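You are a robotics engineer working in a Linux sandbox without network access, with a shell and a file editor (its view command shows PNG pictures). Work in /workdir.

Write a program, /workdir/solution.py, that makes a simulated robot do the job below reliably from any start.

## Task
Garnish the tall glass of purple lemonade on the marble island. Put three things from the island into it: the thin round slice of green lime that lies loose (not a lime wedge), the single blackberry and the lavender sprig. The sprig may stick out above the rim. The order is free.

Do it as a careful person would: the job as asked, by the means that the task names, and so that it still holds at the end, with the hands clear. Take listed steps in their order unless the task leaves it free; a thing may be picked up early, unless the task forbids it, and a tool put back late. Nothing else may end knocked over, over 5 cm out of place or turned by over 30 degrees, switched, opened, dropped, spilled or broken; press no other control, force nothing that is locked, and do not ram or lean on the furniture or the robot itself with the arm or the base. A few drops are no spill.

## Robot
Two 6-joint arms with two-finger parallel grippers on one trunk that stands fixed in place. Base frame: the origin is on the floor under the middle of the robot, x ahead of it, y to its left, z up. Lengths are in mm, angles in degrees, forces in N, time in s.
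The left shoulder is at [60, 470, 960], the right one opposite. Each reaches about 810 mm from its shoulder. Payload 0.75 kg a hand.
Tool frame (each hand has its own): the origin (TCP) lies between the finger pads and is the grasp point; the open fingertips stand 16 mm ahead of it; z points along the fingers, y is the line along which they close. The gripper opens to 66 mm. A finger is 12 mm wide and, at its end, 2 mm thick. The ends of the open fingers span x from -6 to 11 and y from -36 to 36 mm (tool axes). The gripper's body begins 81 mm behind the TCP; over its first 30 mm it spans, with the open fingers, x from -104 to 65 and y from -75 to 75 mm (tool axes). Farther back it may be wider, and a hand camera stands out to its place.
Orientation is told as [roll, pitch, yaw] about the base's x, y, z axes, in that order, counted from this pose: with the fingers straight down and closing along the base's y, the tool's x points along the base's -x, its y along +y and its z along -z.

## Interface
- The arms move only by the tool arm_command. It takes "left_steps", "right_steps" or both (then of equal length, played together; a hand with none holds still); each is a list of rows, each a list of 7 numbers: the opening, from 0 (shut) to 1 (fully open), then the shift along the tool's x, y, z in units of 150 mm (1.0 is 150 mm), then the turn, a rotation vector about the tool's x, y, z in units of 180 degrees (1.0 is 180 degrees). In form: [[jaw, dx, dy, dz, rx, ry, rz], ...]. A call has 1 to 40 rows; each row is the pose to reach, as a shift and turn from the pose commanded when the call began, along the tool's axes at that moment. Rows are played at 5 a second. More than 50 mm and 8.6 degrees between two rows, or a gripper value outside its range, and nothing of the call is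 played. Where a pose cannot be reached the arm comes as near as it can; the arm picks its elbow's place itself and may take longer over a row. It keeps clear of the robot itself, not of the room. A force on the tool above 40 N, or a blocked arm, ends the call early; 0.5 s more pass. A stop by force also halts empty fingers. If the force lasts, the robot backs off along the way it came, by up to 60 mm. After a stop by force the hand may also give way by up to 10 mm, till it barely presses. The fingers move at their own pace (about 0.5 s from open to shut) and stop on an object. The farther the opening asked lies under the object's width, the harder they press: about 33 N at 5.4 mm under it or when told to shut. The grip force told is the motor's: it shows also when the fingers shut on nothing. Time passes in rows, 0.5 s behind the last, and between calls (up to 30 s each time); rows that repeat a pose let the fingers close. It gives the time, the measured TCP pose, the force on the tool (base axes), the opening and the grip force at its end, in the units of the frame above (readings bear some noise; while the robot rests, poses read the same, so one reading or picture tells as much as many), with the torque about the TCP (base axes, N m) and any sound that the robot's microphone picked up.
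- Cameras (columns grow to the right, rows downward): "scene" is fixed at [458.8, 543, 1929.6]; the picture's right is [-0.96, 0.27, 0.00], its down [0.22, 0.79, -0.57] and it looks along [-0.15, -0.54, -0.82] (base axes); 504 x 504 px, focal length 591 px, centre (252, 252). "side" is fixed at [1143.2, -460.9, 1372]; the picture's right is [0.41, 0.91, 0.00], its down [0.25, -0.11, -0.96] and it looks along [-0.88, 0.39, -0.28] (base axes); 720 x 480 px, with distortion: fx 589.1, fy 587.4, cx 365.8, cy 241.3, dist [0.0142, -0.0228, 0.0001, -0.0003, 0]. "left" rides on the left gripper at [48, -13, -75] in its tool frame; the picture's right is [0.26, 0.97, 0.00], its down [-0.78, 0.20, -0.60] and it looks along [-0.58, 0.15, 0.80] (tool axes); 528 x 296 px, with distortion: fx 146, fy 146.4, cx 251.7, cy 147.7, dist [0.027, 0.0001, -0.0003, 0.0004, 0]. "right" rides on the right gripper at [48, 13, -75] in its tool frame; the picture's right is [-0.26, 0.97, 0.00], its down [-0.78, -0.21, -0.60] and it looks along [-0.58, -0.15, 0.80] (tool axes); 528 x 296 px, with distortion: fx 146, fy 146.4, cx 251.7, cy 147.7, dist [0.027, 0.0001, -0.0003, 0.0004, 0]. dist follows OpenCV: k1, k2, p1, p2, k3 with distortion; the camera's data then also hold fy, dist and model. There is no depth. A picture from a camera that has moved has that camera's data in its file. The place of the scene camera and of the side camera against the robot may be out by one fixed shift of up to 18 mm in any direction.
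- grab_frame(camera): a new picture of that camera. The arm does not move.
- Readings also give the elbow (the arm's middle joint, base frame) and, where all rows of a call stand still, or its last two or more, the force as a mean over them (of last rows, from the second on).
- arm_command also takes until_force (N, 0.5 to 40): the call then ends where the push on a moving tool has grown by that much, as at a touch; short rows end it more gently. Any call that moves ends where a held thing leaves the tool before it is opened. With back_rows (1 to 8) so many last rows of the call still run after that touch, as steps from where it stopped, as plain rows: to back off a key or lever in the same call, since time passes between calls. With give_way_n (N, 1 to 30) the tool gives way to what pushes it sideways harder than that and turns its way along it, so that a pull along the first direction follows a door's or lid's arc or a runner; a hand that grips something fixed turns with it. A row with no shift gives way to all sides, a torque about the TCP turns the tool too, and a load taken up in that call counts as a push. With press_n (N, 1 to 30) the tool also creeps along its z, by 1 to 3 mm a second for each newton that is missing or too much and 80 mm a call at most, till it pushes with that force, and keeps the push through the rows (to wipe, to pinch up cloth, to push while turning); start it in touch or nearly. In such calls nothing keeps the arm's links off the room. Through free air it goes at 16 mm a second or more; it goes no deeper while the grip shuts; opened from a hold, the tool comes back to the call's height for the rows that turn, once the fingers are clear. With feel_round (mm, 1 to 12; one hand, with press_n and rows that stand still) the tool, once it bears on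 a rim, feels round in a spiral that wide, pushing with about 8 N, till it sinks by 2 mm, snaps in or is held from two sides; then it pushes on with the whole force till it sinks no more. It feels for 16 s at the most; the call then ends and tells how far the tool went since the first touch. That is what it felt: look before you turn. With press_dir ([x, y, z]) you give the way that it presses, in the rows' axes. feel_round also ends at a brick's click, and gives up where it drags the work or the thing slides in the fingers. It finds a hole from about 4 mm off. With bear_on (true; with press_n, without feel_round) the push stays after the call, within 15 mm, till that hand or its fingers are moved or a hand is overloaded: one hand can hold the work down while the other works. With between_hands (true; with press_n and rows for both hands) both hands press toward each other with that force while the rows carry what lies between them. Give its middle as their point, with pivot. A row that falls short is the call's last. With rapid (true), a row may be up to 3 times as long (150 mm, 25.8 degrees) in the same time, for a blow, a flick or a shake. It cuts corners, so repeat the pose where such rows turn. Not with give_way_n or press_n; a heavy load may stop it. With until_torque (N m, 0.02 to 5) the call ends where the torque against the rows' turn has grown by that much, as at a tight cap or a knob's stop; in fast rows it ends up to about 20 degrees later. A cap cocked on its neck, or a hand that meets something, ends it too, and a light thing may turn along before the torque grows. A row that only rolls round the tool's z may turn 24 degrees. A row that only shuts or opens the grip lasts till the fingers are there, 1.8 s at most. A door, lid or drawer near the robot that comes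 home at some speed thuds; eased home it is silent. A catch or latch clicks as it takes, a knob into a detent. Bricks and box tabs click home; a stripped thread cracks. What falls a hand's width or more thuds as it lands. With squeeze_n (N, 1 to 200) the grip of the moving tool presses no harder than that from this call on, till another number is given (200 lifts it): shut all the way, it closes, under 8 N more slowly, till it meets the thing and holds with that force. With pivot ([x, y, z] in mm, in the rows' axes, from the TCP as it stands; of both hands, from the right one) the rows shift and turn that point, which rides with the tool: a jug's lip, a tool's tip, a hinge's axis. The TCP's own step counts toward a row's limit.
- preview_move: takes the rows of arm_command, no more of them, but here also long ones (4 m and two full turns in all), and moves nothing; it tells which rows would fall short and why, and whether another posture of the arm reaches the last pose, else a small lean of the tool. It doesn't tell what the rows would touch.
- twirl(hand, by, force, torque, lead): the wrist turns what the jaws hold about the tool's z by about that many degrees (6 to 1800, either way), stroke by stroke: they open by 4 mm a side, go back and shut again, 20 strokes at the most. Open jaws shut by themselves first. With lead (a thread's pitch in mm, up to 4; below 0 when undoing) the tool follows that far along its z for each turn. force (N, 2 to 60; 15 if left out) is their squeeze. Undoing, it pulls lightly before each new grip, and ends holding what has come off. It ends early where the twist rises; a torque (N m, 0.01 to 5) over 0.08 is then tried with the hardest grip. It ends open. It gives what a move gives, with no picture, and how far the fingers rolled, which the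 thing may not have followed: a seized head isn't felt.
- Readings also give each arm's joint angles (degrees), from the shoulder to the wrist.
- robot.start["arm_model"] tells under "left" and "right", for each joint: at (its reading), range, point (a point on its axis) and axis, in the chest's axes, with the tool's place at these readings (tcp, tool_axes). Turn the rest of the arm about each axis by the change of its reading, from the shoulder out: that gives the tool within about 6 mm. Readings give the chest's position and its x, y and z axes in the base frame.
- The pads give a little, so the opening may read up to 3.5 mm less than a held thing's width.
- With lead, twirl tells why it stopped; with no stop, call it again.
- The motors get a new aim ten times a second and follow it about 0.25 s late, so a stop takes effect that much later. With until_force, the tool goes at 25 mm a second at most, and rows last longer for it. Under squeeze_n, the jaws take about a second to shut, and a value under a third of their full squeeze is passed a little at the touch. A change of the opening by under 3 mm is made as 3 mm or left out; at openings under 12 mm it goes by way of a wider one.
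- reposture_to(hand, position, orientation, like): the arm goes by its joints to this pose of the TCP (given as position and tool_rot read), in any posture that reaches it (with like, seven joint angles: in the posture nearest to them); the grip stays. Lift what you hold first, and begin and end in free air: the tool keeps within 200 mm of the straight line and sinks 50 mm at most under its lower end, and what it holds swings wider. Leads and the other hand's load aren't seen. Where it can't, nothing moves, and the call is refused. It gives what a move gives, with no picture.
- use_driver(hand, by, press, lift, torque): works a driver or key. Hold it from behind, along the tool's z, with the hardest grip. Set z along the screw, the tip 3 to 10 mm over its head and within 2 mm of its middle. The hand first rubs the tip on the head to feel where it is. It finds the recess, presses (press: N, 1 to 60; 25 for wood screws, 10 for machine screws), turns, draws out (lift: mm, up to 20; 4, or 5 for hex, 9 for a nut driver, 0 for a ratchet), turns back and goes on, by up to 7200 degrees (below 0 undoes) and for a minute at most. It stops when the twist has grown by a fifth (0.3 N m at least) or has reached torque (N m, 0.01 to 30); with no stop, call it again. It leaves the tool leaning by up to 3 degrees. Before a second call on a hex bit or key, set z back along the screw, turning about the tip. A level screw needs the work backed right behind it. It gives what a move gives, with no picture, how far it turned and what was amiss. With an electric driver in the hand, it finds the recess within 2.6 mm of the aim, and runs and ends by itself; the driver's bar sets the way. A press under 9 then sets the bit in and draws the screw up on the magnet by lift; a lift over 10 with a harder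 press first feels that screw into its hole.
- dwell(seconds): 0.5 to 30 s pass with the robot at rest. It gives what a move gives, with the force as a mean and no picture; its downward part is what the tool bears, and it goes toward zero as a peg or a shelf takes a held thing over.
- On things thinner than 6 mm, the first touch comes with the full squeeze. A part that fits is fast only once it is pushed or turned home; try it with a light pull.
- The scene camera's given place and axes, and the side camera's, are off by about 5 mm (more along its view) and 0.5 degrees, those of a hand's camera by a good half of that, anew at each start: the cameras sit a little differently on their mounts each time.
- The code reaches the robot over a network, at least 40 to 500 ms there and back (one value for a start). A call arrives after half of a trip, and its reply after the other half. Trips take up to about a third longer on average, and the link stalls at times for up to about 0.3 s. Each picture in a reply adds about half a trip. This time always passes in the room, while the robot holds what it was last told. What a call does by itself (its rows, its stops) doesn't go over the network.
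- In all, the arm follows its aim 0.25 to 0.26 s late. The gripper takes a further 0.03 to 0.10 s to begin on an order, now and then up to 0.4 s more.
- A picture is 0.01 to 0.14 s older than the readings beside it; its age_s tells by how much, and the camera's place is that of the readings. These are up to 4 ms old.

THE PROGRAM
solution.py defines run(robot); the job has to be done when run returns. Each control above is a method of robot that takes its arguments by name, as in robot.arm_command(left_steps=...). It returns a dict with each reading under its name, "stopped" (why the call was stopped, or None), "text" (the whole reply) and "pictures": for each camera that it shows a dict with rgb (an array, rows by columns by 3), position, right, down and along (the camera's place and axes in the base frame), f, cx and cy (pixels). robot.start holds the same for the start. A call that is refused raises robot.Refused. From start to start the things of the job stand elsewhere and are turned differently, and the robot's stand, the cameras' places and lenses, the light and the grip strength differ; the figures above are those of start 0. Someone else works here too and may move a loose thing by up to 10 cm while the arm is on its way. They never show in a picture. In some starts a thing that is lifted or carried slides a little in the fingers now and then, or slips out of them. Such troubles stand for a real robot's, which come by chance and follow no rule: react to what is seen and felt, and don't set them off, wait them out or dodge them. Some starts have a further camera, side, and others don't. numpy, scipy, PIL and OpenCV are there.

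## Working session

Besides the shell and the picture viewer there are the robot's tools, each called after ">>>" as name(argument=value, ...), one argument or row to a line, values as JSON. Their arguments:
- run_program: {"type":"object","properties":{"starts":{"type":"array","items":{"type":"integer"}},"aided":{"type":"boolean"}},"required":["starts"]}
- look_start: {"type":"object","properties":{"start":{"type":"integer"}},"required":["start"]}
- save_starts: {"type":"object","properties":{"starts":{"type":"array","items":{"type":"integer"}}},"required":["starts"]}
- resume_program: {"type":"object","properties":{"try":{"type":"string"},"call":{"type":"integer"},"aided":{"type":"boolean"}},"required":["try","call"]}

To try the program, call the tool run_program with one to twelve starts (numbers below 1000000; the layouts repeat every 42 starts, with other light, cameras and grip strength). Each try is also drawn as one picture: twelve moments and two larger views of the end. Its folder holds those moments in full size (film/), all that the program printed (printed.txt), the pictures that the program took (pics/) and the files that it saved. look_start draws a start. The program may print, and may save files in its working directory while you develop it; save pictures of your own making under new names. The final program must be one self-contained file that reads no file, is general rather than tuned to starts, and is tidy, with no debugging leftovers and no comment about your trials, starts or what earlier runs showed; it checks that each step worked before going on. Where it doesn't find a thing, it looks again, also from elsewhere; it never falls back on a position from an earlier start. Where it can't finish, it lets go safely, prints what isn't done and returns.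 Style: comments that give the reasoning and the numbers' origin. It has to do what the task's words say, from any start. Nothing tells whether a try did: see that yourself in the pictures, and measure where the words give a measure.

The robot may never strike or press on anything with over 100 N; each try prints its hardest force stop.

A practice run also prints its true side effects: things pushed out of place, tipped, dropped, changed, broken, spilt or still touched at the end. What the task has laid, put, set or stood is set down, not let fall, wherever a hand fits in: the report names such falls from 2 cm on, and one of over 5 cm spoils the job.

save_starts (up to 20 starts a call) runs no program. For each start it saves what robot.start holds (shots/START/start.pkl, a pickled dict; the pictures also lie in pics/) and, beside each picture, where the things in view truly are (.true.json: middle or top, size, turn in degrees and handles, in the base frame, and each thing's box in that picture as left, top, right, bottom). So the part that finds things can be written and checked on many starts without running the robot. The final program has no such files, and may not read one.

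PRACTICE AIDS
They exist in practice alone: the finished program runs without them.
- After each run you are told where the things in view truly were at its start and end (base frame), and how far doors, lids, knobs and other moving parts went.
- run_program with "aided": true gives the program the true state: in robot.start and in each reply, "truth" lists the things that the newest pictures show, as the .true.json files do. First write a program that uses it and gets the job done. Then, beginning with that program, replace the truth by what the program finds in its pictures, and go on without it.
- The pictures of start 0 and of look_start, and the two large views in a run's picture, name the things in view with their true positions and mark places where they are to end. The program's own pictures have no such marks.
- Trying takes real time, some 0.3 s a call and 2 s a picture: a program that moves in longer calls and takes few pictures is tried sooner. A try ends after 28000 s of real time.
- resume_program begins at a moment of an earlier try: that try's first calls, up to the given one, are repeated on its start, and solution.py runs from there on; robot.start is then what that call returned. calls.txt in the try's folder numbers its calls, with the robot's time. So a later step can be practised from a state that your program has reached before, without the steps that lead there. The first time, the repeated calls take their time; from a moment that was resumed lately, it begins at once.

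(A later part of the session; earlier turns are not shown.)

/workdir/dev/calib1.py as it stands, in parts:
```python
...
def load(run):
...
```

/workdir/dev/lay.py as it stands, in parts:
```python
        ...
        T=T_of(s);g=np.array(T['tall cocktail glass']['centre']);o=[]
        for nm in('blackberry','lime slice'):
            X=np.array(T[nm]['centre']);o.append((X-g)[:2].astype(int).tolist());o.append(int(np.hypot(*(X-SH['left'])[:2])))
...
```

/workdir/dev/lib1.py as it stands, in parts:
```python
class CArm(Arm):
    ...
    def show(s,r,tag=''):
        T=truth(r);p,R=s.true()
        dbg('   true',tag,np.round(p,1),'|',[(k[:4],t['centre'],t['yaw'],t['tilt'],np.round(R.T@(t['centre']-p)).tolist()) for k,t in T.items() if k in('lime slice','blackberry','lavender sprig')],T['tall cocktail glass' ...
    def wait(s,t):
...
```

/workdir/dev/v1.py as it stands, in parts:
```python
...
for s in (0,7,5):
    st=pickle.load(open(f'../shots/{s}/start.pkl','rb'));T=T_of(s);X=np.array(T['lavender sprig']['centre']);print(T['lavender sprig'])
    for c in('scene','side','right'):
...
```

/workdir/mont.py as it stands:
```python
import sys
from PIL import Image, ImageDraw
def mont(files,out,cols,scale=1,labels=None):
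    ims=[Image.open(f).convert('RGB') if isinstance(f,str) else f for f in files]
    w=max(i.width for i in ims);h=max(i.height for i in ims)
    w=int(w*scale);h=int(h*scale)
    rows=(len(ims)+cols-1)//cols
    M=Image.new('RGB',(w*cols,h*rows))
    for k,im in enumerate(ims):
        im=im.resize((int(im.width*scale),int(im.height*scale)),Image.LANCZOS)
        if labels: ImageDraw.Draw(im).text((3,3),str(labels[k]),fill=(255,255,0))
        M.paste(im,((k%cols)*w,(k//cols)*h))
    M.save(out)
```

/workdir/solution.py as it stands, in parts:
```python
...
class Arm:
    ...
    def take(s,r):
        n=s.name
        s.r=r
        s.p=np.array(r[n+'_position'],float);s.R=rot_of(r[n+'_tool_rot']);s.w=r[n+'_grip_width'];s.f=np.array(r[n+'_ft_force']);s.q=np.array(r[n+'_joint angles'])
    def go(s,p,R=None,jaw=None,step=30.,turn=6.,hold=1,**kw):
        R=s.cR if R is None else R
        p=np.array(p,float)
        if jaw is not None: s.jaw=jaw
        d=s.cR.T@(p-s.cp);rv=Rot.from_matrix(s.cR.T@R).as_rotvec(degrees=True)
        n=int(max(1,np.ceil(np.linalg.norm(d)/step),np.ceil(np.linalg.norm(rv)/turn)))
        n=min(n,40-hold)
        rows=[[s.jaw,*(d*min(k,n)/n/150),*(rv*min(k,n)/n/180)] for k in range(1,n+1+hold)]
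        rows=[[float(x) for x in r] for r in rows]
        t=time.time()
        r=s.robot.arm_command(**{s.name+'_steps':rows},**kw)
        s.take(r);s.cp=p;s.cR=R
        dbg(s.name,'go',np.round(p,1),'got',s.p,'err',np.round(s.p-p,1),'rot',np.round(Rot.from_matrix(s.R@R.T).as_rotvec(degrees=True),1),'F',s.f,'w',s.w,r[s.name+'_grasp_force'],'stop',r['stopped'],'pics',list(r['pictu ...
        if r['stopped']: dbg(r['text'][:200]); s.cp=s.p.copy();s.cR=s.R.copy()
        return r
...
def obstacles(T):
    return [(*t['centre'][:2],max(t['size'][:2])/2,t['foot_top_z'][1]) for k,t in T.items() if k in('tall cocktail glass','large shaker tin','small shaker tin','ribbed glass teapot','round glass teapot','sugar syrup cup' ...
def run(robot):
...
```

View /workdir/m1.png

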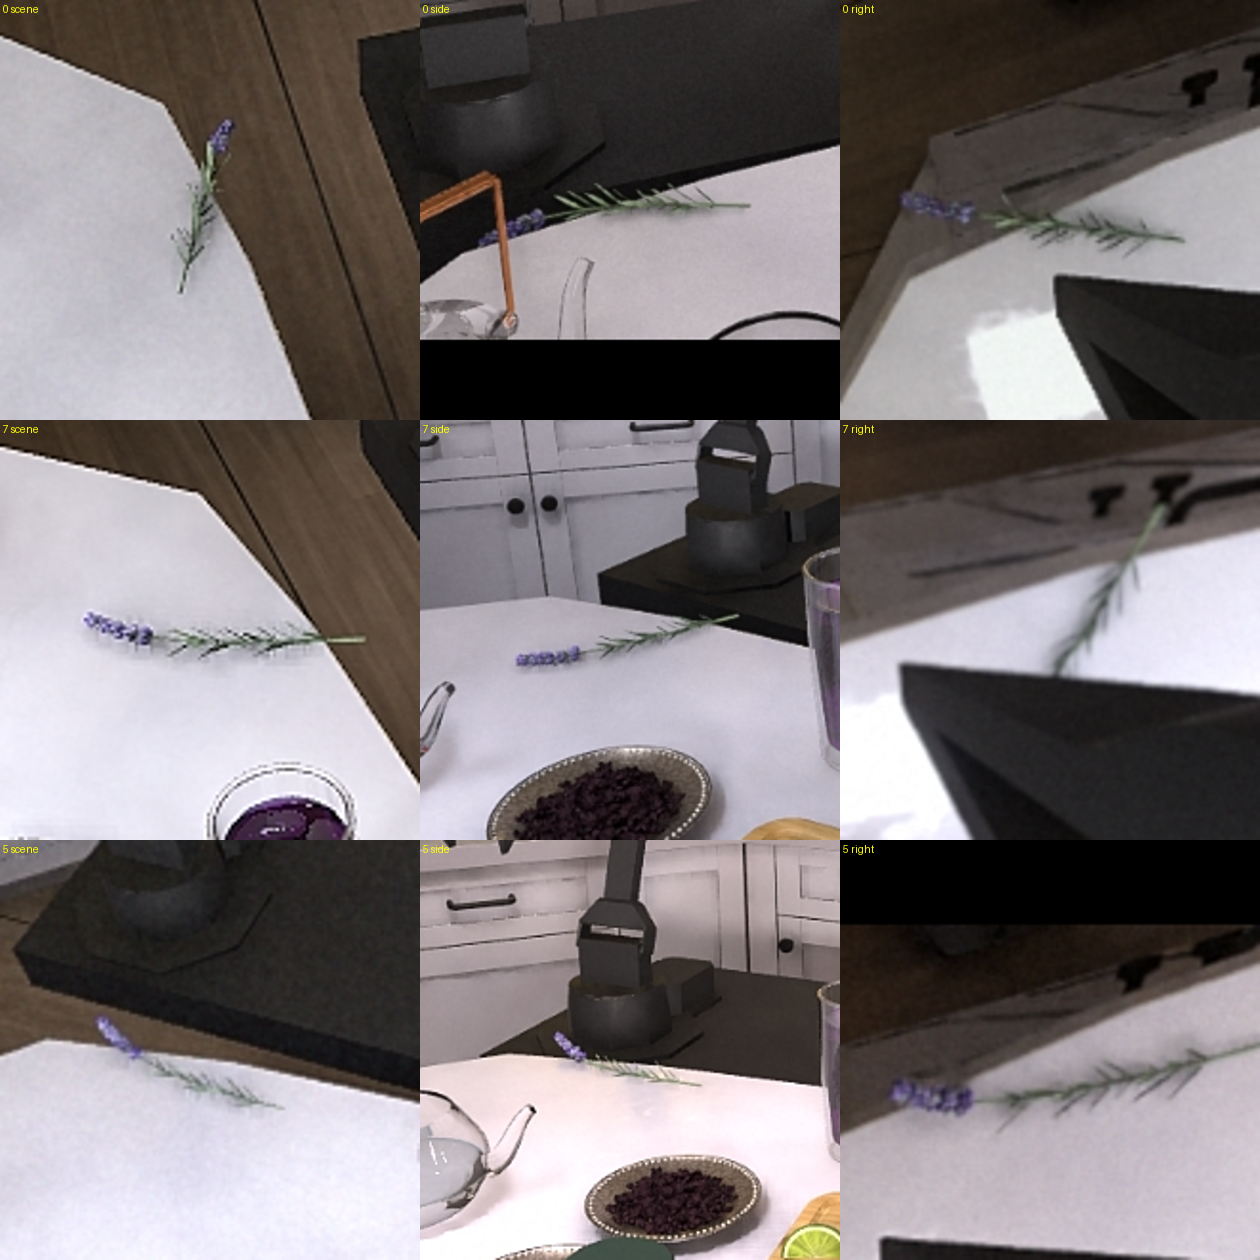

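```bash
cd /workdir/dev; cat > a1.py <<'E'
import numpy as np, cv2, time, pickle
from scipy.spatial.transform import Rotation
X_, Y_, Z_ = 0, 1, 2
SHOULDER = {'left': np.array([60., 470., 960.]), 'right': np.array([60., -470., 960.])}
SPIN = {'left': -1., 'right': 1.}
UPPER_ARM, FOREARM, HAND, KINK = 305.9, 300., 199.7, 11.31
LIMITS = np.array([[-175, -104, 12, -175, -105, -175], [175, 70, 178, 175, 126, 175]], float)
DOWN = np.diag([-1., 1., -1.])
UP = np.array([0., 0., 1.])

def turn(axis, degrees):
    a = np.radians(degrees)
    i, j = (axis + 1) % 3, (axis + 2) % 3
    m = np.zeros(np.shape(a) + (3, 3))
    m[..., axis, axis] = 1
    m[..., i, i] = m[..., j, j] = np.cos(a)
    m[..., j, i], m[..., i, j] = np.sin(a), -np.sin(a)
    return m

def flip(m): return np.swapaxes(m, -1, -2)
def unit(v): return v / np.linalg.norm(v, axis=-1, keepdims=True)

def forward(side, q):
    q = np.moveaxis(np.asarray(q, float), -1, 0)
    s = SPIN[side]
    waist = turn(Z_, s * q[0])
    elbow = SHOULDER[side] + UPPER_ARM * (waist @ turn(Y_, q[1] + KINK))[..., 2]
    fore = waist @ turn(Y_, q[1] + q[2])
    axes = fore @ turn(Z_, s * q[3]) @ turn(Y_, q[4]) @ turn(Z_, s * q[5])
    return elbow + FOREARM * fore[..., 2] + HAND * axes[..., 2], axes, elbow

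def inverse(side, p, axes):
    s = SPIN[side]
    d = p - HAND * axes[..., 2] - SHOULDER[side]
    far = np.linalg.norm(d, axis=-1)
    far = np.where(far < UPPER_ARM + FOREARM - 1, far, np.nan)
    az = np.degrees(np.arctan2(d[..., 1], d[..., 0]))
    lean = np.degrees(np.arccos(d[..., 2] / far))
    upper = lean - np.degrees(np.arccos((UPPER_ARM ** 2 + far ** 2 - FOREARM ** 2) / (2 * UPPER_ARM * far)))
    fore = lean + np.degrees(np.arccos((FOREARM ** 2 + far ** 2 - UPPER_ARM ** 2) / (2 * FOREARM * far)))
    m = flip(turn(Z_, az) @ turn(Y_, fore)) @ axes
    return np.stack([s * az, upper - KINK, fore - upper + KINK,
                     s * np.degrees(np.arctan2(m[..., 1, 2], m[..., 0, 2])),
                     np.degrees(np.arccos(np.clip(m[..., 2, 2], -1, 1))),
                     s * np.degrees(np.arctan2(m[..., 2, 1], -m[..., 2, 0]))], -1)

def aim(azimuth, pitch=0., roll=0.):
    return turn(Z_, azimuth) @ turn(Y_, -np.asarray(pitch, float)) @ turn(X_, roll) @ DOWN

LOG=[]
def dbg(*a):
    with open('dbg.txt','a') as f: print(*a,file=f)
def dump(): pickle.dump(LOG,open('log.pkl','wb'))
def truth(r): return {t['name']:t for t in r.get('truth',[])}
np.set_printoptions(precision=1,suppress=True,linewidth=200)

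class Arm:
    def __init__(self, robot, side):
        self.robot, self.side = robot, side
        self.offset = np.zeros(6)
        self.lag = np.array([[.2, 1.5, .6, .2, .2, .2], [-.2, 0., -.3, -.2, -.2, -.2]])
        self.rising = np.ones(6, int)
        self.jaw = 1.
        self.take(robot.start)
        self.told = None

    def take(self, reply):
        self.reply=reply
        self.read = np.delete(reply[self.side + '_joint angles'], 2)
        self.width = reply[self.side + '_grip_width']

    @property
    def q(self): return self.read + self.offset
    @property
    def pose(self): return forward(self.side, self.q)[:2]

    def anchor(self):
        p, axes, _ = forward(self.side, self.read - self.lag[self.rising, range(6)])
        rpy = Rotation.from_matrix(axes @ DOWN).as_euler('xyz', degrees=True)
        self.take(self.robot.reposture_to(hand=self.side, position=p.tolist(), orientation=rpy.tolist()))
        self.told = p, axes

    def send(self, poses, **options):
        p0, axes0 = self.told
        rows = [[self.jaw, *(axes0.T @ (p - p0) / 150).tolist(),
                 *(Rotation.from_matrix(axes0.T @ axes).as_rotvec() / np.pi).tolist()] for p, axes in poses]
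        t=time.time()
        reply = self.robot.arm_command(**{self.side + '_steps': rows}, **options)
        self.take(reply);self.dt=time.time()-t
        self.told = None if reply['stopped'] else poses[-1]
        if reply['stopped']: dbg('STOP',reply['stopped'])
        return not reply['stopped']

    def follow(self, path, **options):
        if self.told is None: self.anchor()
        last, poses, run = self.q, [], np.zeros(6)
        for q in path:
            step = q - last
            rising = np.where(np.abs(step) > .02, step > 0, self.rising)
            run = np.where(rising == self.rising, run, 0) + np.abs(step)
            self.rising, last = rising, q
            command = q - self.offset - self.lag[rising, range(6)]
            poses.append(forward(self.side, command)[:2])
        poses.append(poses[-1])
        for k in range(0, len(poses), 40):
            if not self.send(poses[k:k + 40], **options): return False
        j = np.nonzero(run > .6)[0]
        self.lag[self.rising[j], j] += .6 * np.clip((self.q - last)[j], -1, 1)
        dbg(self.side,'to',forward(self.side,last)[0],'err',self.pose[0]-forward(self.side,last)[0],'dq',self.q-last,self.rising,'w',self.width,self.reply[self.side+'_grasp_force'],'F',self.reply[self.side+'_ft_force'],'t',self.reply['t'],round(self.dt,1))
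        return True

    def line(self, p, axes=None, step=25., **options):
        p0, axes0 = self.pose
        spin = np.zeros(3) if axes is None else Rotation.from_matrix(axes0.T @ axes).as_rotvec()
        n = int(np.ceil(max(np.linalg.norm(p - p0) / step, np.degrees(np.linalg.norm(spin)) / 4, 1)))
        t = np.arange(1, n + 1)[:, None] / n
        path = inverse(self.side, p0 + t * (p - p0), axes0 @ Rotation.from_rotvec(t * spin).as_matrix())
        return self.follow(path, **options)

    def swing(self, q):
        t = np.linspace(0, 1, 30)[:, None]
        p, axes, _ = forward(self.side, self.q + t * (q - self.q))
        n = int(np.ceil(29 * max(np.linalg.norm(np.diff(p, axis=0), axis=1).max() / 24,
                                 np.degrees(Rotation.from_matrix(flip(axes[:-1]) @ axes[1:]).magnitude().max()) / 5,
                                 np.abs(q - self.q).max() / 29 / 7)))
        return self.follow(self.q + np.arange(1, n + 1)[:, None] / n * (q - self.q))

    def grip(self, width, rows=3, **options):
        if self.told is None: self.anchor()
        self.jaw = float(np.clip(width / 66, 0, 1))
        ok=self.send([self.told] * rows, **options)
        dbg('grip',self.width,self.reply[self.side+'_grasp_force'],round(self.dt,1))
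        return ok
    def look(s,tag,cam=None):
        r=s.robot.grab_frame(camera=cam or s.side);LOG.append(dict(tag=tag,r=r,arm=s.side,q=s.read,w=s.width))
    def show(s,tag=''):
        T=truth(s.reply);p,R=s.pose
        dbg('   true',tag,p,[(k[:4],t['centre'],t['yaw'],t['tilt'],np.round(R.T@(t['centre']-p)).tolist()) for k,t in T.items() if k in('lime slice','blackberry','lavender sprig')],T['tall cocktail glass']['centre'],[t['centre'] for t in s.reply['truth'] if t['name']=='ice cube'])
    def wait(s,t):
        s.take(s.robot.dwell(seconds=t));s.show('dwell')
E
cat > e6.py <<'E'
def run(robot):
    try: job(robot)
    finally: dump()
def job(robot):
    T=truth(robot.start);LOG.append(dict(tag='start',r=robot.start))
    g=np.array(T['tall cocktail glass']['centre'])
    L=Arm(robot,'left');A=Arm(robot,'right')
    if g[0]>420: L.offset[:]=[0.55,0.48,-0.38,-1.87,0.29,-0.53];A.offset[:]=[-1.78,-0.04,-0.16,3.68,2.37,0.05]
    else: L.offset[:]=[-0.82,0.9,-0.95,0.08,1.96,-0.72];A.offset[:]=[0.83,-0.23,0.4,-4.09,1.51,0.43]
    L.swing(inverse('left',np.array([g[0]-60,g[1]+190,1180]),aim(-70,55)))
    X=np.array(T['lavender sprig']['centre']);F=turn(2,T['lavender sprig']['yaw'])
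    H=X+F@[62,5,-3];tip=X+F@[-103,25,-12];d=F@[48,-20,0];az=np.degrees(np.arctan2(d[1],d[0]))
    R=aim(az,5);p=np.array([H[0],H[1],916.5])-R@[2.5,0,16]
    A.grip(36)
    A.swing(inverse('right',np.array([350,-300,1130]),aim(az,15)))
    A.line(p+[-20,-20,120],R);A.line(p+[0,0,50],R);A.look('h');A.line(p+[0,0,15],R,step=10);A.line(p,R,step=5);A.show('down');A.look('down')
    A.grip(0,8,squeeze_n=4);A.show('shut');A.look('shut');A.look('shut','side')
    t=A.pose[1].T@(tip-A.pose[0]);dbg('tip in hand',t)
    A.line(p+[0,0,30],R,step=6);A.show('lift');A.look('lift');A.look('lift','side')
    A.line(np.array([350,-250,1120]),aim(az,15),step=20);A.show('lift');A.look('lift');A.look('lift','side')
    baz=np.degrees(np.arctan2(g[1]+470,g[0]-60))
    lean=6;u=turn(2,baz)@turn(1,-lean)@[0,0,-1.]
    h=turn(2,baz+25)@[1.,0,0]
    def frame(a,b): a=unit(a);b=unit(b-a*(a@b));return np.c_[a,b,np.cross(a,b)]
    R=frame(u,h)@frame(t,UP).T
    rim=np.array([g[0],g[1],1073])-5*turn(2,baz)@[1,0,0]
    P=lambda s:rim+u*s-R@t
    dbg(inverse('right',P(-30),R),inverse('right',P(115),R))
    A.swing(inverse('right',P(-30)+[-120,-120,0],R));A.show('up')
    A.line(P(-30),R);A.show('over')
    for c in('right','left','side','scene'):A.look('over',c)
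    for s in(5,30,55,80,100,115):
        A.line(P(s),R,step=6);A.show(s)
        if s in(30,115):
            for c in('right','left','side'):A.look('in',c)
    A.grip(34,4);A.show('open');A.wait(1);A.look('open','left');A.look('open','side')
    A.line(A.pose[0]-70*R[:,2],step=8);A.show('back');A.wait(3)
    for c in('right','left','side','scene'):A.look('end',c)
E
cat a1.py e6.py > ../solution.py; python - <<'E'
import pickle,numpy as np
exec(open('a1.py').read())
E=[]
for f in('005_start23','005_start17','006_start23'):
  for e in pickle.load(open(f'../runs/{f}/log.pkl','rb'))[1:]:
    p,R,_=forward(e['arm'],np.delete(e['q'],2));E.append([*(p-e['p']),*Rotation.from_matrix(R@e['R'].T).as_rotvec(degrees=True)])
    assert np.allclose(inverse(e['arm'],p,R),np.delete(e['q'],2),atol=1e-3) or e['q'][5]<0
np.set_printoptions(precision=2);print(np.mean(E,0),np.std(E,0),np.abs(E).max(0))
E
```

```text
[ 0.23  0.02 -0.04  0.    0.01 -0.  ] [0.27 0.33 0.36 0.07 0.05 0.06] [0.91 0.71 0.87 0.21 0.15 0.16]
```

>>> run_program(
  starts=[23,17],
  aided=true,
)

```text
start 23: the program ran to its end; ended at 56 s after 48 calls; force stops 0; side effects: none; picture: runs/008_start23/film.png
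truly, at the start (base frame, mm): lime slice middle [480.0, 301.0, 919.0], turned -6.0 degrees; tall cocktail glass middle [446.0, 28.0, 994.0], turned 90.0 degrees; blackberry middle [416.0, 256.0, 927.0], turned -146.0 degrees; lavender sprig middle [423.0, -181.0, 927.0], turned 96.0 degrees; large shaker tin middle [365.0, 488.0, 1003.0], turned 90.0 degrees; small glass jug middle [438.0, 604.0, 948.0], turned 90.0 degrees; copper teapot handle middle [643.0, -448.0, 1091.0], turned to -0.0 degrees (shut -124.0, open 124.0); small shaker tin middle [596.0, 563.0, 977.0], turned 90.0 degrees; small glass lid middle [643.0, -448.0, 1046.0], turned 90.0 degrees; ribbed glass teapot middle [633.0, -432.0, 975.0], turned 123.0 degrees; sugar syrup cup middle [641.0, 406.0, 965.0], turned 90.0 degrees; black napkin middle [578.0, 676.0, 917.0], its own corners [[671.0, 610.0, 916.0], [672.0, 616.0, 917.0], [664.0, 614.0, 918.0], [664.0, 616.0, 919.0]], 26% lying open; wide glass lid middle [609.0, 666.0, 935.0], turned 90.0 degrees; long bar spoon middle [607.0, 723.0, 921.0], turned -175.0 degrees
truly, at the end (base frame, mm): lime slice middle [480.0, 301.0, 919.0], turned -6.0 degrees; tall cocktail glass middle [446.0, 28.0, 994.0], turned 90.0 degrees; blackberry middle [416.0, 256.0, 927.0], turned -146.0 degrees; lavender sprig middle [447.0, 6.0, 1025.0], turned -155.0 degrees; ice cube middle [427.0, 39.0, 1041.0], turned -120.0 degrees; ice cube middle [459.0, 33.0, 1037.0], turned 26.0 degrees; hibiscus saucer middle [610.0, -75.0, 925.0], turned 90.0 degrees; lime wedge middle [608.0, 109.0, 950.0], turned -130.0 degrees; lime wedge middle [650.0, 77.0, 950.0], turned -70.0 degrees; large shaker tin middle [365.0, 488.0, 1003.0], turned 90.0 degrees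; lemon slice middle [695.0, 145.0, 960.0], turned -120.0 degrees; lemon slice middle [697.0, 155.0, 953.0], turned -170.0 degrees; lemon slice middle [698.0, 149.0, 947.0], turned 140.0 degrees; lemon slice middle [699.0, 151.0, 940.0], turned 90.0 degrees; round glass teapot middle [682.0, -295.0, 961.0], turned 118.0 degrees; bamboo chopping board middle [687.0, 263.0, 926.0], turned 96.0 degrees
truly, parts that move: copper teapot handle turns from -124 (shut) to 124 (open) degrees: -0 at the start, -0 to -0 on the way, -0 at the end; island linen drawer slides from 0 (shut) to 400 (open) mm: 0 at the start, 0 to 0 on the way, 0 at the end

start 17: the program ran to its end; ended at 59 s after 48 calls; force stops 0; side effects: none; picture: runs/008_start17/film.png
truly, at the start (base frame, mm): lime slice middle [385.0, 218.0, 919.0], turned -93.0 degrees; tall cocktail glass middle [396.0, -22.0, 994.0], turned 90.0 degrees; blackberry middle [413.0, 270.0, 927.0], turned -172.0 degrees; lavender sprig middle [395.0, -227.0, 927.0], turned 84.0 degrees; large shaker tin middle [314.0, 436.0, 1003.0], turned 93.0 degrees; small glass jug middle [388.0, 554.0, 948.0], turned 90.0 degrees; copper teapot handle middle [593.0, -498.0, 1091.0], turned to -0.0 degrees (shut -124.0, open 124.0); small shaker tin middle [546.0, 513.0, 977.0], turned 90.0 degrees; small glass lid middle [593.0, -498.0, 1046.0], turned 90.0 degrees; ribbed glass teapot middle [583.0, -482.0, 975.0], turned 123.0 degrees; black napkin middle [528.0, 626.0, 917.0], its own corners [[621.0, 560.0, 916.0], [622.0, 566.0, 917.0], [614.0, 564.0, 918.0], [614.0, 566.0, 919.0]], 26% lying open; sugar syrup cup middle [591.0, 356.0, 965.0], turned 90.0 degrees; wide glass lid middle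 [559.0, 616.0, 935.0], turned 90.0 degrees; long bar spoon middle [557.0, 673.0, 921.0], turned -175.0 degrees; round glass teapot middle [632.0, -345.0, 961.0], turned 118.0 degrees; steel jigger middle [564.0, 722.0, 976.0], turned 90.0 degrees
truly, at the end (base frame, mm): lime slice middle [385.0, 218.0, 919.0], turned -93.0 degrees; tall cocktail glass middle [396.0, -22.0, 994.0], turned 90.0 degrees; blackberry middle [413.0, 270.0, 927.0], turned -172.0 degrees; lavender sprig middle [395.0, -227.0, 927.0], turned 84.0 degrees; ice cube middle [401.0, -42.0, 1040.0], turned 7.0 degrees; ice cube middle [377.0, -12.0, 1041.0], turned -120.0 degrees; ice cube middle [408.0, -16.0, 1038.0], turned 27.0 degrees; hibiscus saucer middle [560.0, -125.0, 925.0], turned 90.0 degrees; lime wedge middle [558.0, 59.0, 950.0], turned -130.0 degrees; lime wedge middle [600.0, 27.0, 950.0], turned -70.0 degrees; large shaker tin middle [314.0, 436.0, 1003.0], turned 93.0 degrees; lemon slice middle [645.0, 95.0, 960.0], turned -120.0 degrees; lemon slice middle [647.0, 105.0, 953.0], turned -170.0 degrees; lemon slice middle [648.0, 99.0, 947.0], turned 140.0 degrees; lemon slice middle [649.0, 101.0, 940.0], turned 90.0 degrees; sugar syrup cup middle [591.0, 356.0, 965.0], turned 90.0 degrees
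truly, parts that move: copper teapot handle turns from -124 (shut) to 124 (open) degrees: -0 at the start, -0 to -0 on the way, -0 at the end; island linen drawer slides from 0 (shut) to 400 (open) mm: 0 at the start, 0 to 0 on the way, 0 at the end
```

```bash
cd /workdir; for s in 23 17; do cut -c1-260 runs/008_start$s/dbg.txt | sed -e "s/('lime[^)]*), //; s/('blac[^)]*), //" | head -60; done
```

```text
left to [ 386.  218. 1180.] err [-0.3  0.4 -4.2] dq [ 0.2  0.2  0.1 -0.7  0.3  0.5] [1 1 1 1 0 0] w 66.0 0.1 F [-0.6, 2.0, 4.6] t 5.9 4.0
grip 36.0 0.0 1.0
right to [ 350. -300. 1130.] err [ 1.1 -0.3  0.8] dq [-0.1  0.1 -0.2 -0.  -0.  -0.2] [1 1 0 1 0 0] w 36.0 0.1 F [-6.3, -4.9, -2.9] t 12.0 2.9
right to [ 391.9 -138.8 1052.7] err [-1.  -1.6 -4. ] dq [ 0.  -0.2  1.  -0.2 -0.4 -0.1] [1 1 0 0 1 1] w 36.0 0.1 F [-13.7, -14.7, -8.8] t 14.3 2.0
right to [ 411.9 -118.8  982.7] err [-2.   2.1 -5.3] dq [ 0.3  0.7 -0.1  0.2  0.1  0.2] [1 1 1 1 0 0] w 36.0 0.0 F [1.2, 1.6, 6.6] t 15.7 1.3
right to [ 411.9 -118.8  947.7] err [ 0.5 -2.  -4. ] dq [-0.1  0.2  0.5 -0.2 -0.3  0. ] [0 1 1 0 0 0] w 36.0 0.1 F [-4.6, -3.9, 1.2] t 17.1 1.4
right to [ 411.9 -118.8  932.7] err [-1.3  0.5  0.2] dq [ 0.1  0.  -0.1  0.2  0.3  0.1] [1 1 1 1 0 0] w 36.0 0.1 F [2.3, 1.6, 5.8] t 18.5 1.4
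   true down [ 410.6 -118.3  932.9] [('lave', [423.0, -181.0, 927.0], 96.0, 160, [57.0, -30.0, 1.0])] [446.0, 28.0, 994.0] [[451.
grip 10.5 3.7 4.8
   true shut [ 411.6 -118.8  931.4] [('lave', [426.0, -182.0, 925.0], 96.0, 151, [57.0, -32.0, 2.0])] [446.0, 28.0, 994.0] [[451.
tip in hand [161.9 -44.9   2.5]
right to [ 411.9 -118.8  962.7] err [-0.9  2.1 -7.6] dq [ 0.3  1.1 -0.4 -0.   0.2  0.3] [1 0 0 1 1 1] w 10.4 3.8 F [0.2, -1.4, -8.5] t 24.8 2.6
   true lift [ 410.9 -116.7  955.1] [('lave', [425.0, -179.0, 950.0], 96.0, 150, [56.0, -31.0, 1.0])] [446.0, 28.0, 994.0] [[451.
right to [ 350. -250. 1120.] err [-1.2 -0.9  2.6] dq [ 0.  -0.4 -0.  -0.1  0.1 -0.1] [0 0 0 1 1 0] w 10.4 2.7 F [1.4, 2.5, -6.5] t 28.1 3.7
   true lift [ 348.8 -250.9 1122.6] [('lave', [365.0, -313.0, 1105.0], 96.0, 153, [58.0, -33.0, 3.0])] [446.0, 28.0, 994.0] [[42
[ 40.9  14.5  71.9  92.9  36.4 -77.3] [  41.3   21.8   89.   121.5   43.6 -114. ]
right to [ 310.3 -112.3 1270. ] err [-1.6  0.5 -0.2] dq [ 0.2 -0.1 -0.  -0.6 -0.2  0.4] [1 0 1 1 0 0] w 10.4 3.4 F [12.5, 8.0, 4.9] t 33.4 5.0
   true up [ 308.6 -111.8 1269.8] [('lave', [328.0, -110.0, 1207.0], 167.0, 95, [57.0, -32.0, 1.0])] [446.0, 28.0, 994.0] [[42
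right to [ 430.3    7.7 1270. ] err [0.3 0.1 0.6] dq [-0.   0.  -0.1  0.2 -0.1 -0.2] [1 1 0 0 0 1] w 10.4 2.9 F [-11.8, -13.5, -6.0] t 35.6 2.4
   true over [ 430.6    7.7 1270.5] [('lave', [448.0, 12.0, 1208.0], 168.0, 95, [58.0, -30.0, 3.0])] [446.0, 28.0, 994.0] [[427.
right to [ 432.5   10.6 1235.1] err [-0.6  0.4  0.7] dq [ 0.1 -0.1 -0.   0.  -0.1 -0. ] [1 1 1 1 1 0] w 10.4 3.3 F [0.5, 1.1, 6.1] t 37.8 2.1
   true 5 [ 431.9   11.  1235.9] [('lave', [450.0, 14.0, 1174.0], 168.0, 95, [57.0, -30.0, 2.0])] [446.0, 28.0, 994.0] [[427.0, 3
right to [ 434.1   12.6 1210.3] err [-0.2  0.5 -1.7] dq [ 0.1 -0.   0.3  0.4 -0.2 -0.3] [1 1 1 1 1 0] w 10.4 2.9 F [-4.2, -3.2, 1.9] t 39.7 2.3
   true 30 [ 433.9   13.2 1208.6] [('lave', [451.0, 16.0, 1147.0], 167.0, 95, [57.0, -30.0, 2.0])] [446.0, 28.0, 994.0] [[427.0, 3
right to [ 435.7   14.7 1185.4] err [-0.8  0.5  0.3] dq [ 0.2 -0.1  0.2  0.6 -0.2 -0.6] [1 1 1 1 1 0] w 10.4 3.5 F [0.7, 1.7, 4.9] t 41.5 2.5
   true 55 [ 434.9   15.2 1185.7] [('lave', [452.0, 19.0, 1124.0], 168.0, 95, [57.0, -29.0, 2.0])] [446.0, 28.0, 994.0] [[448.0, 7
right to [ 437.3   16.8 1160.6] err [-0.1 -0.3  1. ] dq [-0.1  0.  -0.1 -0.2  0.2  0.5] [0 1 1 1 1 0] w 10.4 3.7 F [0.8, 2.2, 6.7] t 43.2 3.0
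   true 80 [ 437.2   16.5 1161.6] [('lave', [454.0, 20.0, 1100.0], 168.0, 95, [57.0, -29.0, 2.0])] [446.0, 28.0, 994.0] [[448.0, 
right to [ 438.6   18.4 1140.7] err [0.5 0.2 0.6] dq [-0.   0.1 -0.2  0.   0.1 -0.1] [1 1 1 1 1 0] w 10.4 2.8 F [2.4, 0.9, 6.6] t 44.8 2.7
   true 100 [ 439.1   18.6 1141.3] [('lave', [456.0, 23.0, 1079.0], 168.0, 95, [58.0, -29.0, 3.0])] [446.0, 28.0, 994.0] [[448.0,
right to [ 439.5   19.7 1125.8] err [ 0.2 -0.1 -0.8] dq [ 0.   0.1  0.1  0.4  0.1 -0.6] [1 1 1 1 1 0] w 10.4 3.6 F [1.6, 0.8, 6.1] t 46.1 2.3
   true 115 [ 439.8   19.6 1125. ] [('lave', [458.0, 23.0, 1063.0], 168.0, 95, [57.0, -30.0, 2.0])] [446.0, 28.0, 994.0] [[447.0,
grip 34.4 0.0 2.3
   true open [ 438.9   19.9 1123.8] [('lave', [447.0, 6.0, 1025.0], -158.0, 77, [93.0, -33.0, -19.0])] [446.0, 28.0, 994.0] [[446
   true dwell [ 439.1   20.1 1122.7] [('lave', [447.0, 6.0, 1025.0], -158.0, 77, [91.0, -33.0, -19.0])] [446.0, 28.0, 994.0] [[44
right to [ 423.9  -48.  1117.1] err [ 1.1  1.3 -7.2] dq [-0.   0.7 -0.  -0.4 -0.1  0.4] [0 0 1 0 1 0] w 34.4 0.0 F [13.4, 11.6, -3.1] t 52.2 4.1
   true back [ 425.   -46.8 1109.9] [('lave', [448.0, 6.0, 1025.0], -154.0, 76, [83.0, -32.0, 51.0])] [446.0, 28.0, 994.0] [[447.
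   true dwell [ 424.6  -47.  1110.2] [('lave', [447.0, 6.0, 1025.0], -155.0, 76, [83.0, -32.0, 51.0])] [446.0, 28.0, 994.0] [[447
left to [ 336.  168. 1180.] err [-1.2 -0.2 -2.3] dq [ 0.2  0.   0.2 -0.4  0.2  0.3] [1 1 1 1 0 0] w 65.9 0.0 F [0.0, 0.9, 4.7] t 6.0 3.5
grip 35.9 0.1 0.9
right to [ 350. -300. 1130.] err [ 0.2 -0.2 -0.3] dq [ 0.1  0.1 -0.  -0.2  0.  -0.1] [1 1 0 1 0 0] w 35.9 0.0 F [-10.1, -6.7, -7.1] t 11.7 2.4
right to [ 377.  -183.9 1052.7] err [ 1.3  0.3 -1.8] dq [ 0.1  0.4 -0.2 -0.3 -0.   0.2] [1 1 0 0 1 1] w 35.9 0.1 F [-11.5, -10.4, -7.1] t 13.6 1.6
right to [ 397.  -163.9  982.7] err [0.1 0.5 1. ] dq [-0.1  0.2 -0.5  0.3  0.6 -0.4] [1 1 1 1 0 0] w 35.9 0.1 F [1.7, 0.9, 6.1] t 15.0 1.2
right to [ 397.  -163.9  947.7] err [-1.2 -1.  -1.4] dq [-0.1 -0.   0.3  0.2 -0.  -0.3] [1 1 1 0 0 1] w 35.9 0.1 F [-0.6, -0.8, 5.7] t 16.7 1.5
right to [ 397.  -163.9  932.7] err [-0.3 -0.3  0.4] dq [-0.1 -0.2  0.2  0.2 -0.2 -0.3] [1 1 1 0 0 1] w 35.9 0.0 F [2.7, 0.8, 8.0] t 18.0 1.8
   true down [ 396.8 -164.2  933. ] [('lave', [395.0, -227.0, 927.0], 84.0, 160, [56.0, -28.0, 1.0])] [396.0, -22.0, 994.0] [[4
grip 31.1 3.2 8.5
   true shut [ 394.6 -162.5  932.5] [('lave', [395.0, -227.0, 927.0], 84.0, 160, [57.0, -31.0, 0.0])] [396.0, -22.0, 994.0] [[4
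tip in hand [162.3 -46.8   2.9]
right to [ 397.  -163.9  962.7] err [ 0.5 -1.3 -7.5] dq [-0.2  1.1 -0.2  0.   0.4 -0.2] [0 0 0 0 1 1] w 0.0 4.0 F [0.1, 1.3, -8.8] t 27.5 2.4
   true lift [ 397.5 -165.1  955.1] [('lave', [395.0, -227.0, 927.0], 84.0, 160, [57.0, -28.0, 24.0])] [396.0, -22.0, 994.0] [[
right to [ 350. -250. 1120.] err [-0.8  0.1 -0.7] dq [-0.  -0.   0.2  0.2  0.   0.1] [0 0 0 1 1 0] w 0.0 4.5 F [0.9, 3.5, -7.8] t 30.5 2.4
   true lift [ 349.2 -249.9 1119.3] [('lave', [395.0, -227.0, 927.0], 84.0, 160, [9.0, -30.0, 197.0])] [396.0, -22.0, 994.0] 
[ 39.7   0.8  89.9  98.   39.  -83.1] [  40.2    9.9  106.7  124.3   48.2 -118.6]
right to [ 260.5 -162.6 1270.9] err [-2.3 -0.9  2. ] dq [ 0.1 -0.4 -0.  -0.3 -0.  -0.1] [1 0 1 1 0 0] w 0.0 4.1 F [10.1, 4.9, 6.2] t 35.6 3.5
   true up [ 258.2 -163.6 1272.9] [('lave', [395.0, -227.0, 927.0], 84.0, 160, [301.0, -219.0, -62.0])] [396.0, -22.0, 994.0]
right to [ 380.5  -42.6 1270.9] err [ 2.1  0.6 -4.1] dq [-0.   0.3  0.3  0.3 -0.2 -0.5] [1 1 0 0 0 1] w 0.0 3.6 F [-10.0, -9.9, -6.4] t 37.8 1.6
   true over [ 382.6  -42.  1266.8] [('lave', [395.0, -227.0, 927.0], 84.0, 160, [305.0, -126.0, -203.0])] [396.0, -22.0, 994.0
right to [ 382.7  -39.7 1236.1] err [ 1.6 -0.6 -0.7] dq [-0.2  0.1 -0.2 -0.8 -0.1  0.8] [1 1 1 1 1 0] w 0.0 3.8 F [0.0, -0.3, 5.2] t 40.2 1.5
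   true 5 [ 384.3  -40.3 1235.3] [('lave', [395.0, -227.0, 927.0], 84.0, 160, [275.0, -117.0, -202.0])] [396.0, -22.0, 994.0] [
right to [ 384.3  -37.6 1211.2] err [ 0.8 -1.3 -1.5] dq [-0.2 -0.1  0.3  0.1  0.  -0.1] [1 1 1 1 1 0] w 0.0 3.7 F [0.5, -0.3, 6.1] t 42.0 1.5
   true 30 [ 385.   -38.9 1209.7] [('lave', [395.0, -227.0, 927.0], 84.0, 160, [249.0, -110.0, -203.0])] [396.0, -22.0, 994.0] 
right to [ 385.9  -35.5 1186.3] err [ 0.8 -2.2  0.1] dq [-0.2 -0.3  0.3 -0.  -0.3 -0.1] [1 1 1 1 1 0] w 0.0 3.4 F [-0.2, 0.9, 6.5] t 43.9 1.3
   true 55 [ 386.6  -37.7 1186.5] [('lave', [395.0, -227.0, 927.0], 84.0, 160, [227.0, -104.0, -202.0])] [396.0, -22.0, 994.0] 
right to [ 387.4  -33.4 1161.5] err [ 1.4 -1.   0.7] dq [-0.1 -0.1 -0.1 -0.  -0.2  0.1] [1 1 1 1 1 0] w 0.0 3.9 F [1.3, 0.2, 6.6] t 45.8 1.7
   true 80 [ 388.9  -34.4 1162.2] [('lave', [395.0, -227.0, 927.0], 84.0, 160, [203.0, -96.0, -205.0])] [396.0, -22.0, 994.0] [[
right to [ 388.7  -31.8 1141.6] err [ 1.7  0.2 -0.3] dq [-0.   0.3 -0.1  0.7  0.1 -0.7] [1 1 1 1 1 0] w 0.0 4.0 F [1.7, 0.8, 6.9] t 47.3 1.3
   true 100 [ 390.4  -31.5 1141.3] [('lave', [395.0, -227.0, 927.0], 84.0, 160, [182.0, -90.0, -207.0])] [396.0, -22.0, 994.0] [
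right to [ 389.6  -30.5 1126.7] err [0.1 0.1 1. ] dq [ 0.1 -0.2  0.   0.2 -0.5 -0. ] [1 1 1 1 1 0] w 0.0 4.0 F [1.4, -0.6, 7.0] t 48.7 1.1
   true 115 [ 389.7  -30.4 1127.7] [('lave', [395.0, -227.0, 927.0], 84.0, 160, [169.0, -88.0, -206.0])] [396.0, -22.0, 994.0] [[
grip 34.0 0.2 1.4
   true open [ 388.5  -30.2 1127.2] [('lave', [395.0, -227.0, 927.0], 84.0, 160, [168.0, -88.0, -207.0])] [396.0, -22.0, 994.0] 
   true dwell [ 388.4  -30.3 1126.4] [('lave', [395.0, -227.0, 927.0], 84.0, 160, [168.0, -88.0, -206.0])] [396.0, -22.0, 994.0]
right to [ 374.2  -98.6 1121. ] err [ 0.3  0.7 -3.8] dq [-0.   0.4 -0.  -0.5 -0.   0.4] [0 0 1 0 1 1] w 34.0 0.1 F [11.3, 10.8, -1.8] t 54.9 2.5
   true back [ 374.5  -97.9 1117.2] [('lave', [395.0, -227.0, 927.0], 84.0, 160, [165.0, -88.0, -135.0])] [396.0, -22.0, 994.0] 
   true dwell [ 373.6  -98.3 1116.9] [('lave', [395.0, -227.0, 927.0], 84.0, 160, [164.0, -89.0, -135.0])] [396.0, -22.0, 994.0]
```

View /workdir/runs/008_start23/film.png

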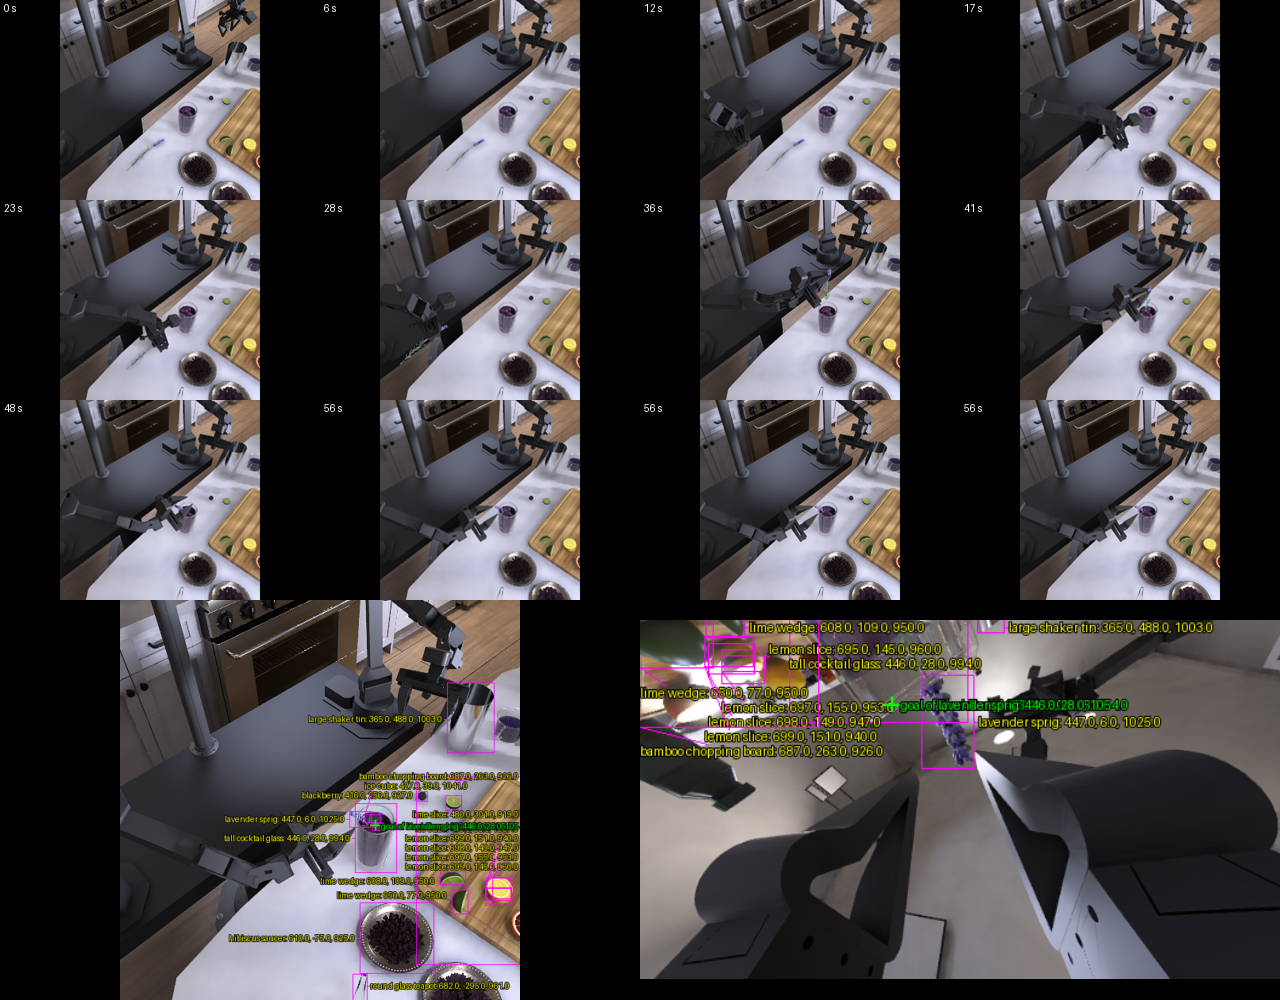

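```bash
cd /workdir/dev; cat > v1.py <<'E'
from geo import *
L=pickle.load(open('../runs/008_start23/log.pkl','rb'))
ims=[];lab=[]
for i,e in enumerate(L[1:],1):
    c=list(e['r']['pictures'])[0]
    if c in('left','right') and e['tag']!='h':
        ims.append(Image.fromarray(e['r']['pictures'][c]['rgb']));lab.append(f"{i} {c} {e['tag']} {e['w']}")
mont(ims[:15],'../m1.png',3,1,lab)
E
python v1.py
```

```text
(no output)
```

View /workdir/m1.png

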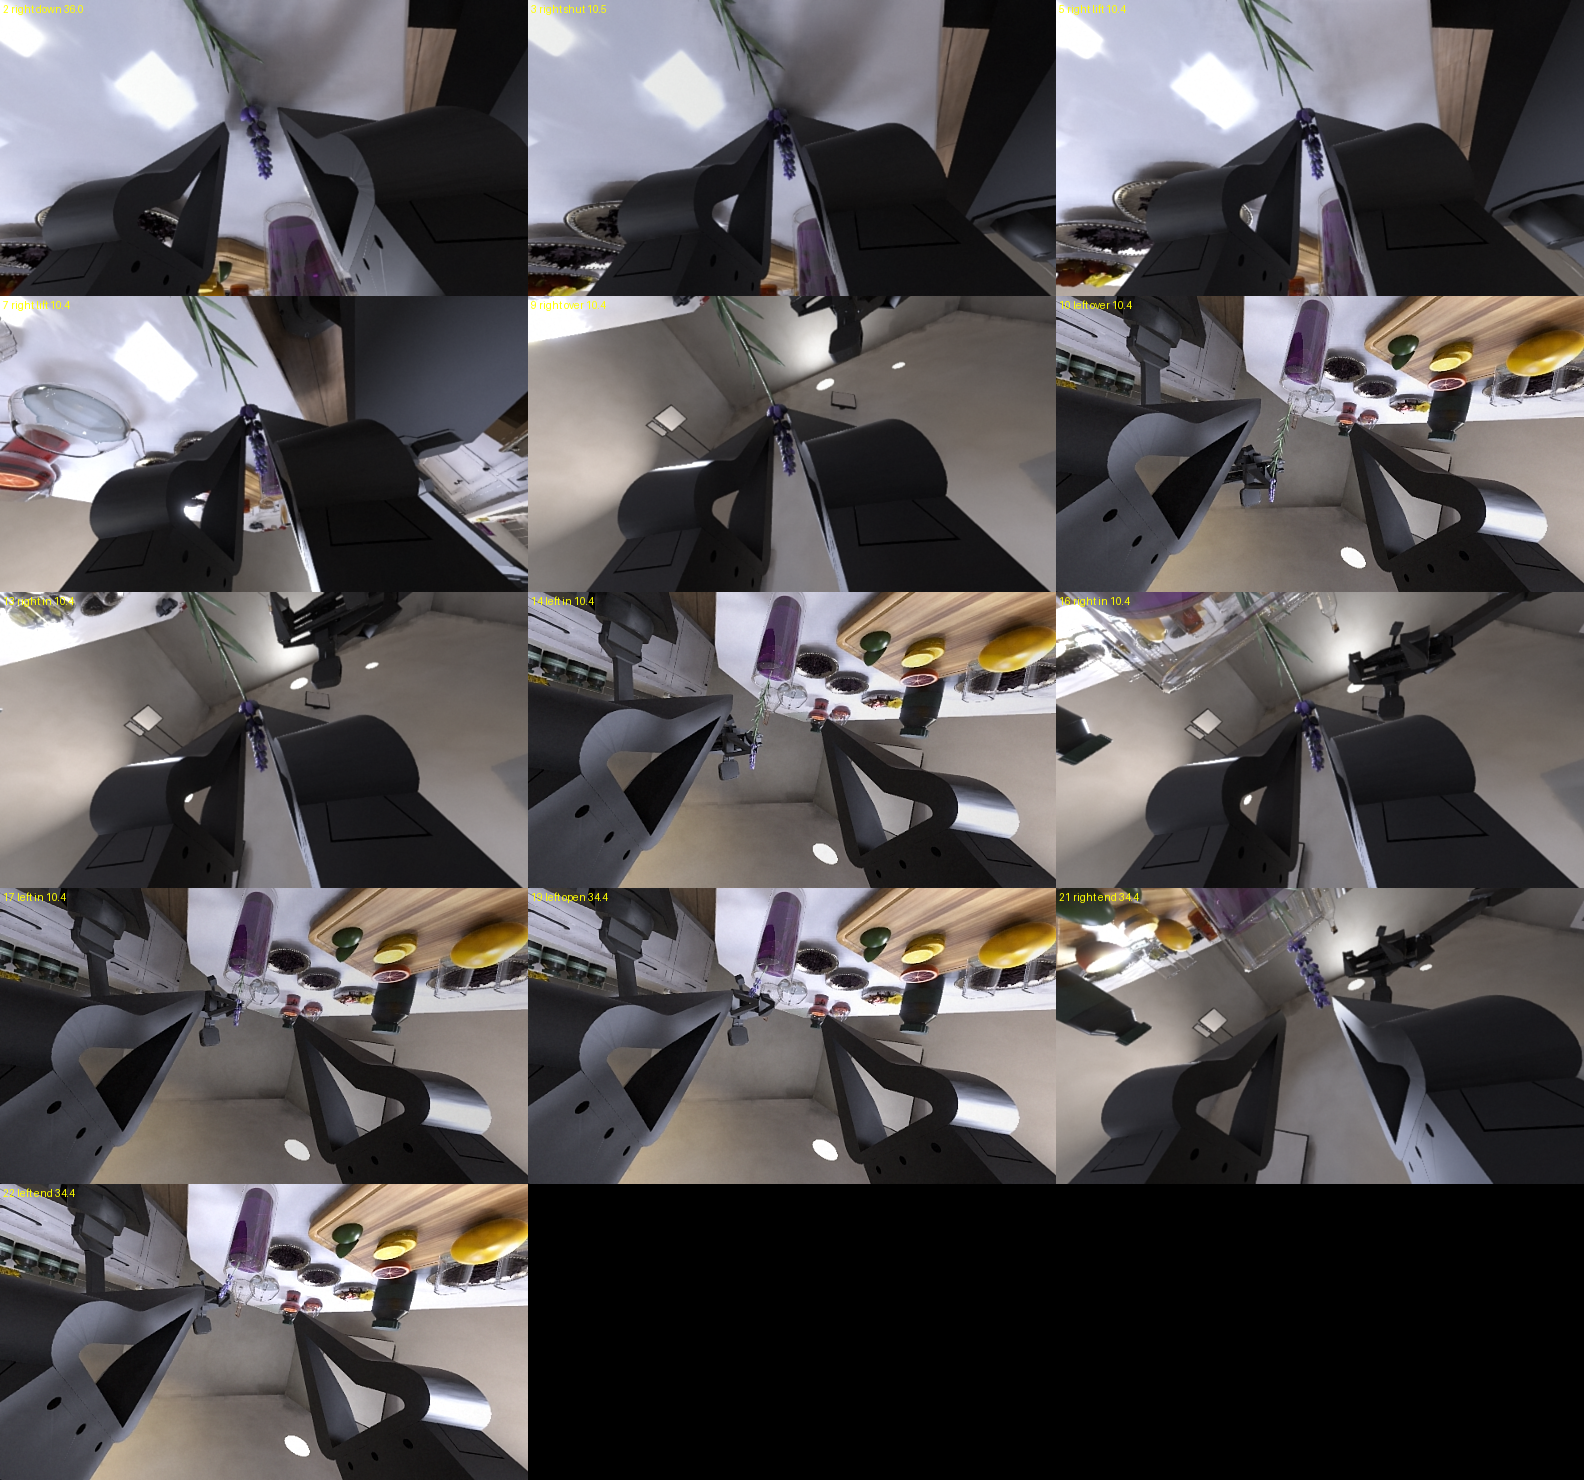

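```bash
cd /workdir/dev; cat > v2.py <<'E'
from geo import *
exec(open('a1.py').read())
def parts(w,s):
    h=w/2
    wedge=[(x,s*(h+y),z) for x,y,z in [(-3,0,17),(10,0,17),(-3,3,17),(10,3,17),(-24,0,-52),(-24,27,-52),(22,0,-26),(22,20,-26),(27,0,-47),(27,27,-47)]]
    base=[(x,s*(h+y),z) for x,y,z in [(28,0,-36),(28,27,-36),(30,0,-48),(30,27,-48),(18,0,-82),(18,44,-82),(-22,0,-82),(-22,44,-82),(-24,0,-52),(20,40,-58)]]
    return np.array(wedge,float),np.array(base,float)
ims=[]
for f,ks in(('008_start23',(2,9,10,21)),('006_start23',(6,21)),('005_start17',(14,47))):
    L=pickle.load(open(f'../runs/{f}/log.pkl','rb'))
    for k in ks:
        e=L[k];c=list(e['r']['pictures'])[0];p=e['r']['pictures'][c];w=e['w'] if c==e['arm'] else 66
        Rt=np.array([[.26,.97,0],[-.78,.2,-.6],[-.58,.15,.8]]).T if c=='left' else np.array([[-.26,.97,0],[-.78,-.21,-.6],[-.58,-.15,.8]]).T
        ct=np.array([48,-13 if c=='left' else 13,-75.])
        im=Image.fromarray((255*(p['rgb']/255.)**.6).astype(np.uint8)).resize((792,444),Image.BICUBIC);d=ImageDraw.Draw(im)
        for s in(-1,1):
            for P,col in zip(parts(w,s),('red','yellow')):
                Y=(P-ct)@Rt;uv=Y[:,:2]/np.maximum(Y[:,2:],3);uv=uv*(1+.027*np.minimum((uv**2).sum(1,keepdims=True),4))*146+[251.7,147.7]
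                h=cv2.convexHull(uv.astype(np.float32))[:,0]*1.5;d.line([tuple(x) for x in np.r_[h,h[:1]]],fill=col)
        ims.append(im)
mont(ims,'../m1.png',2)
E
python v2.py
```

```text
(no output)
```

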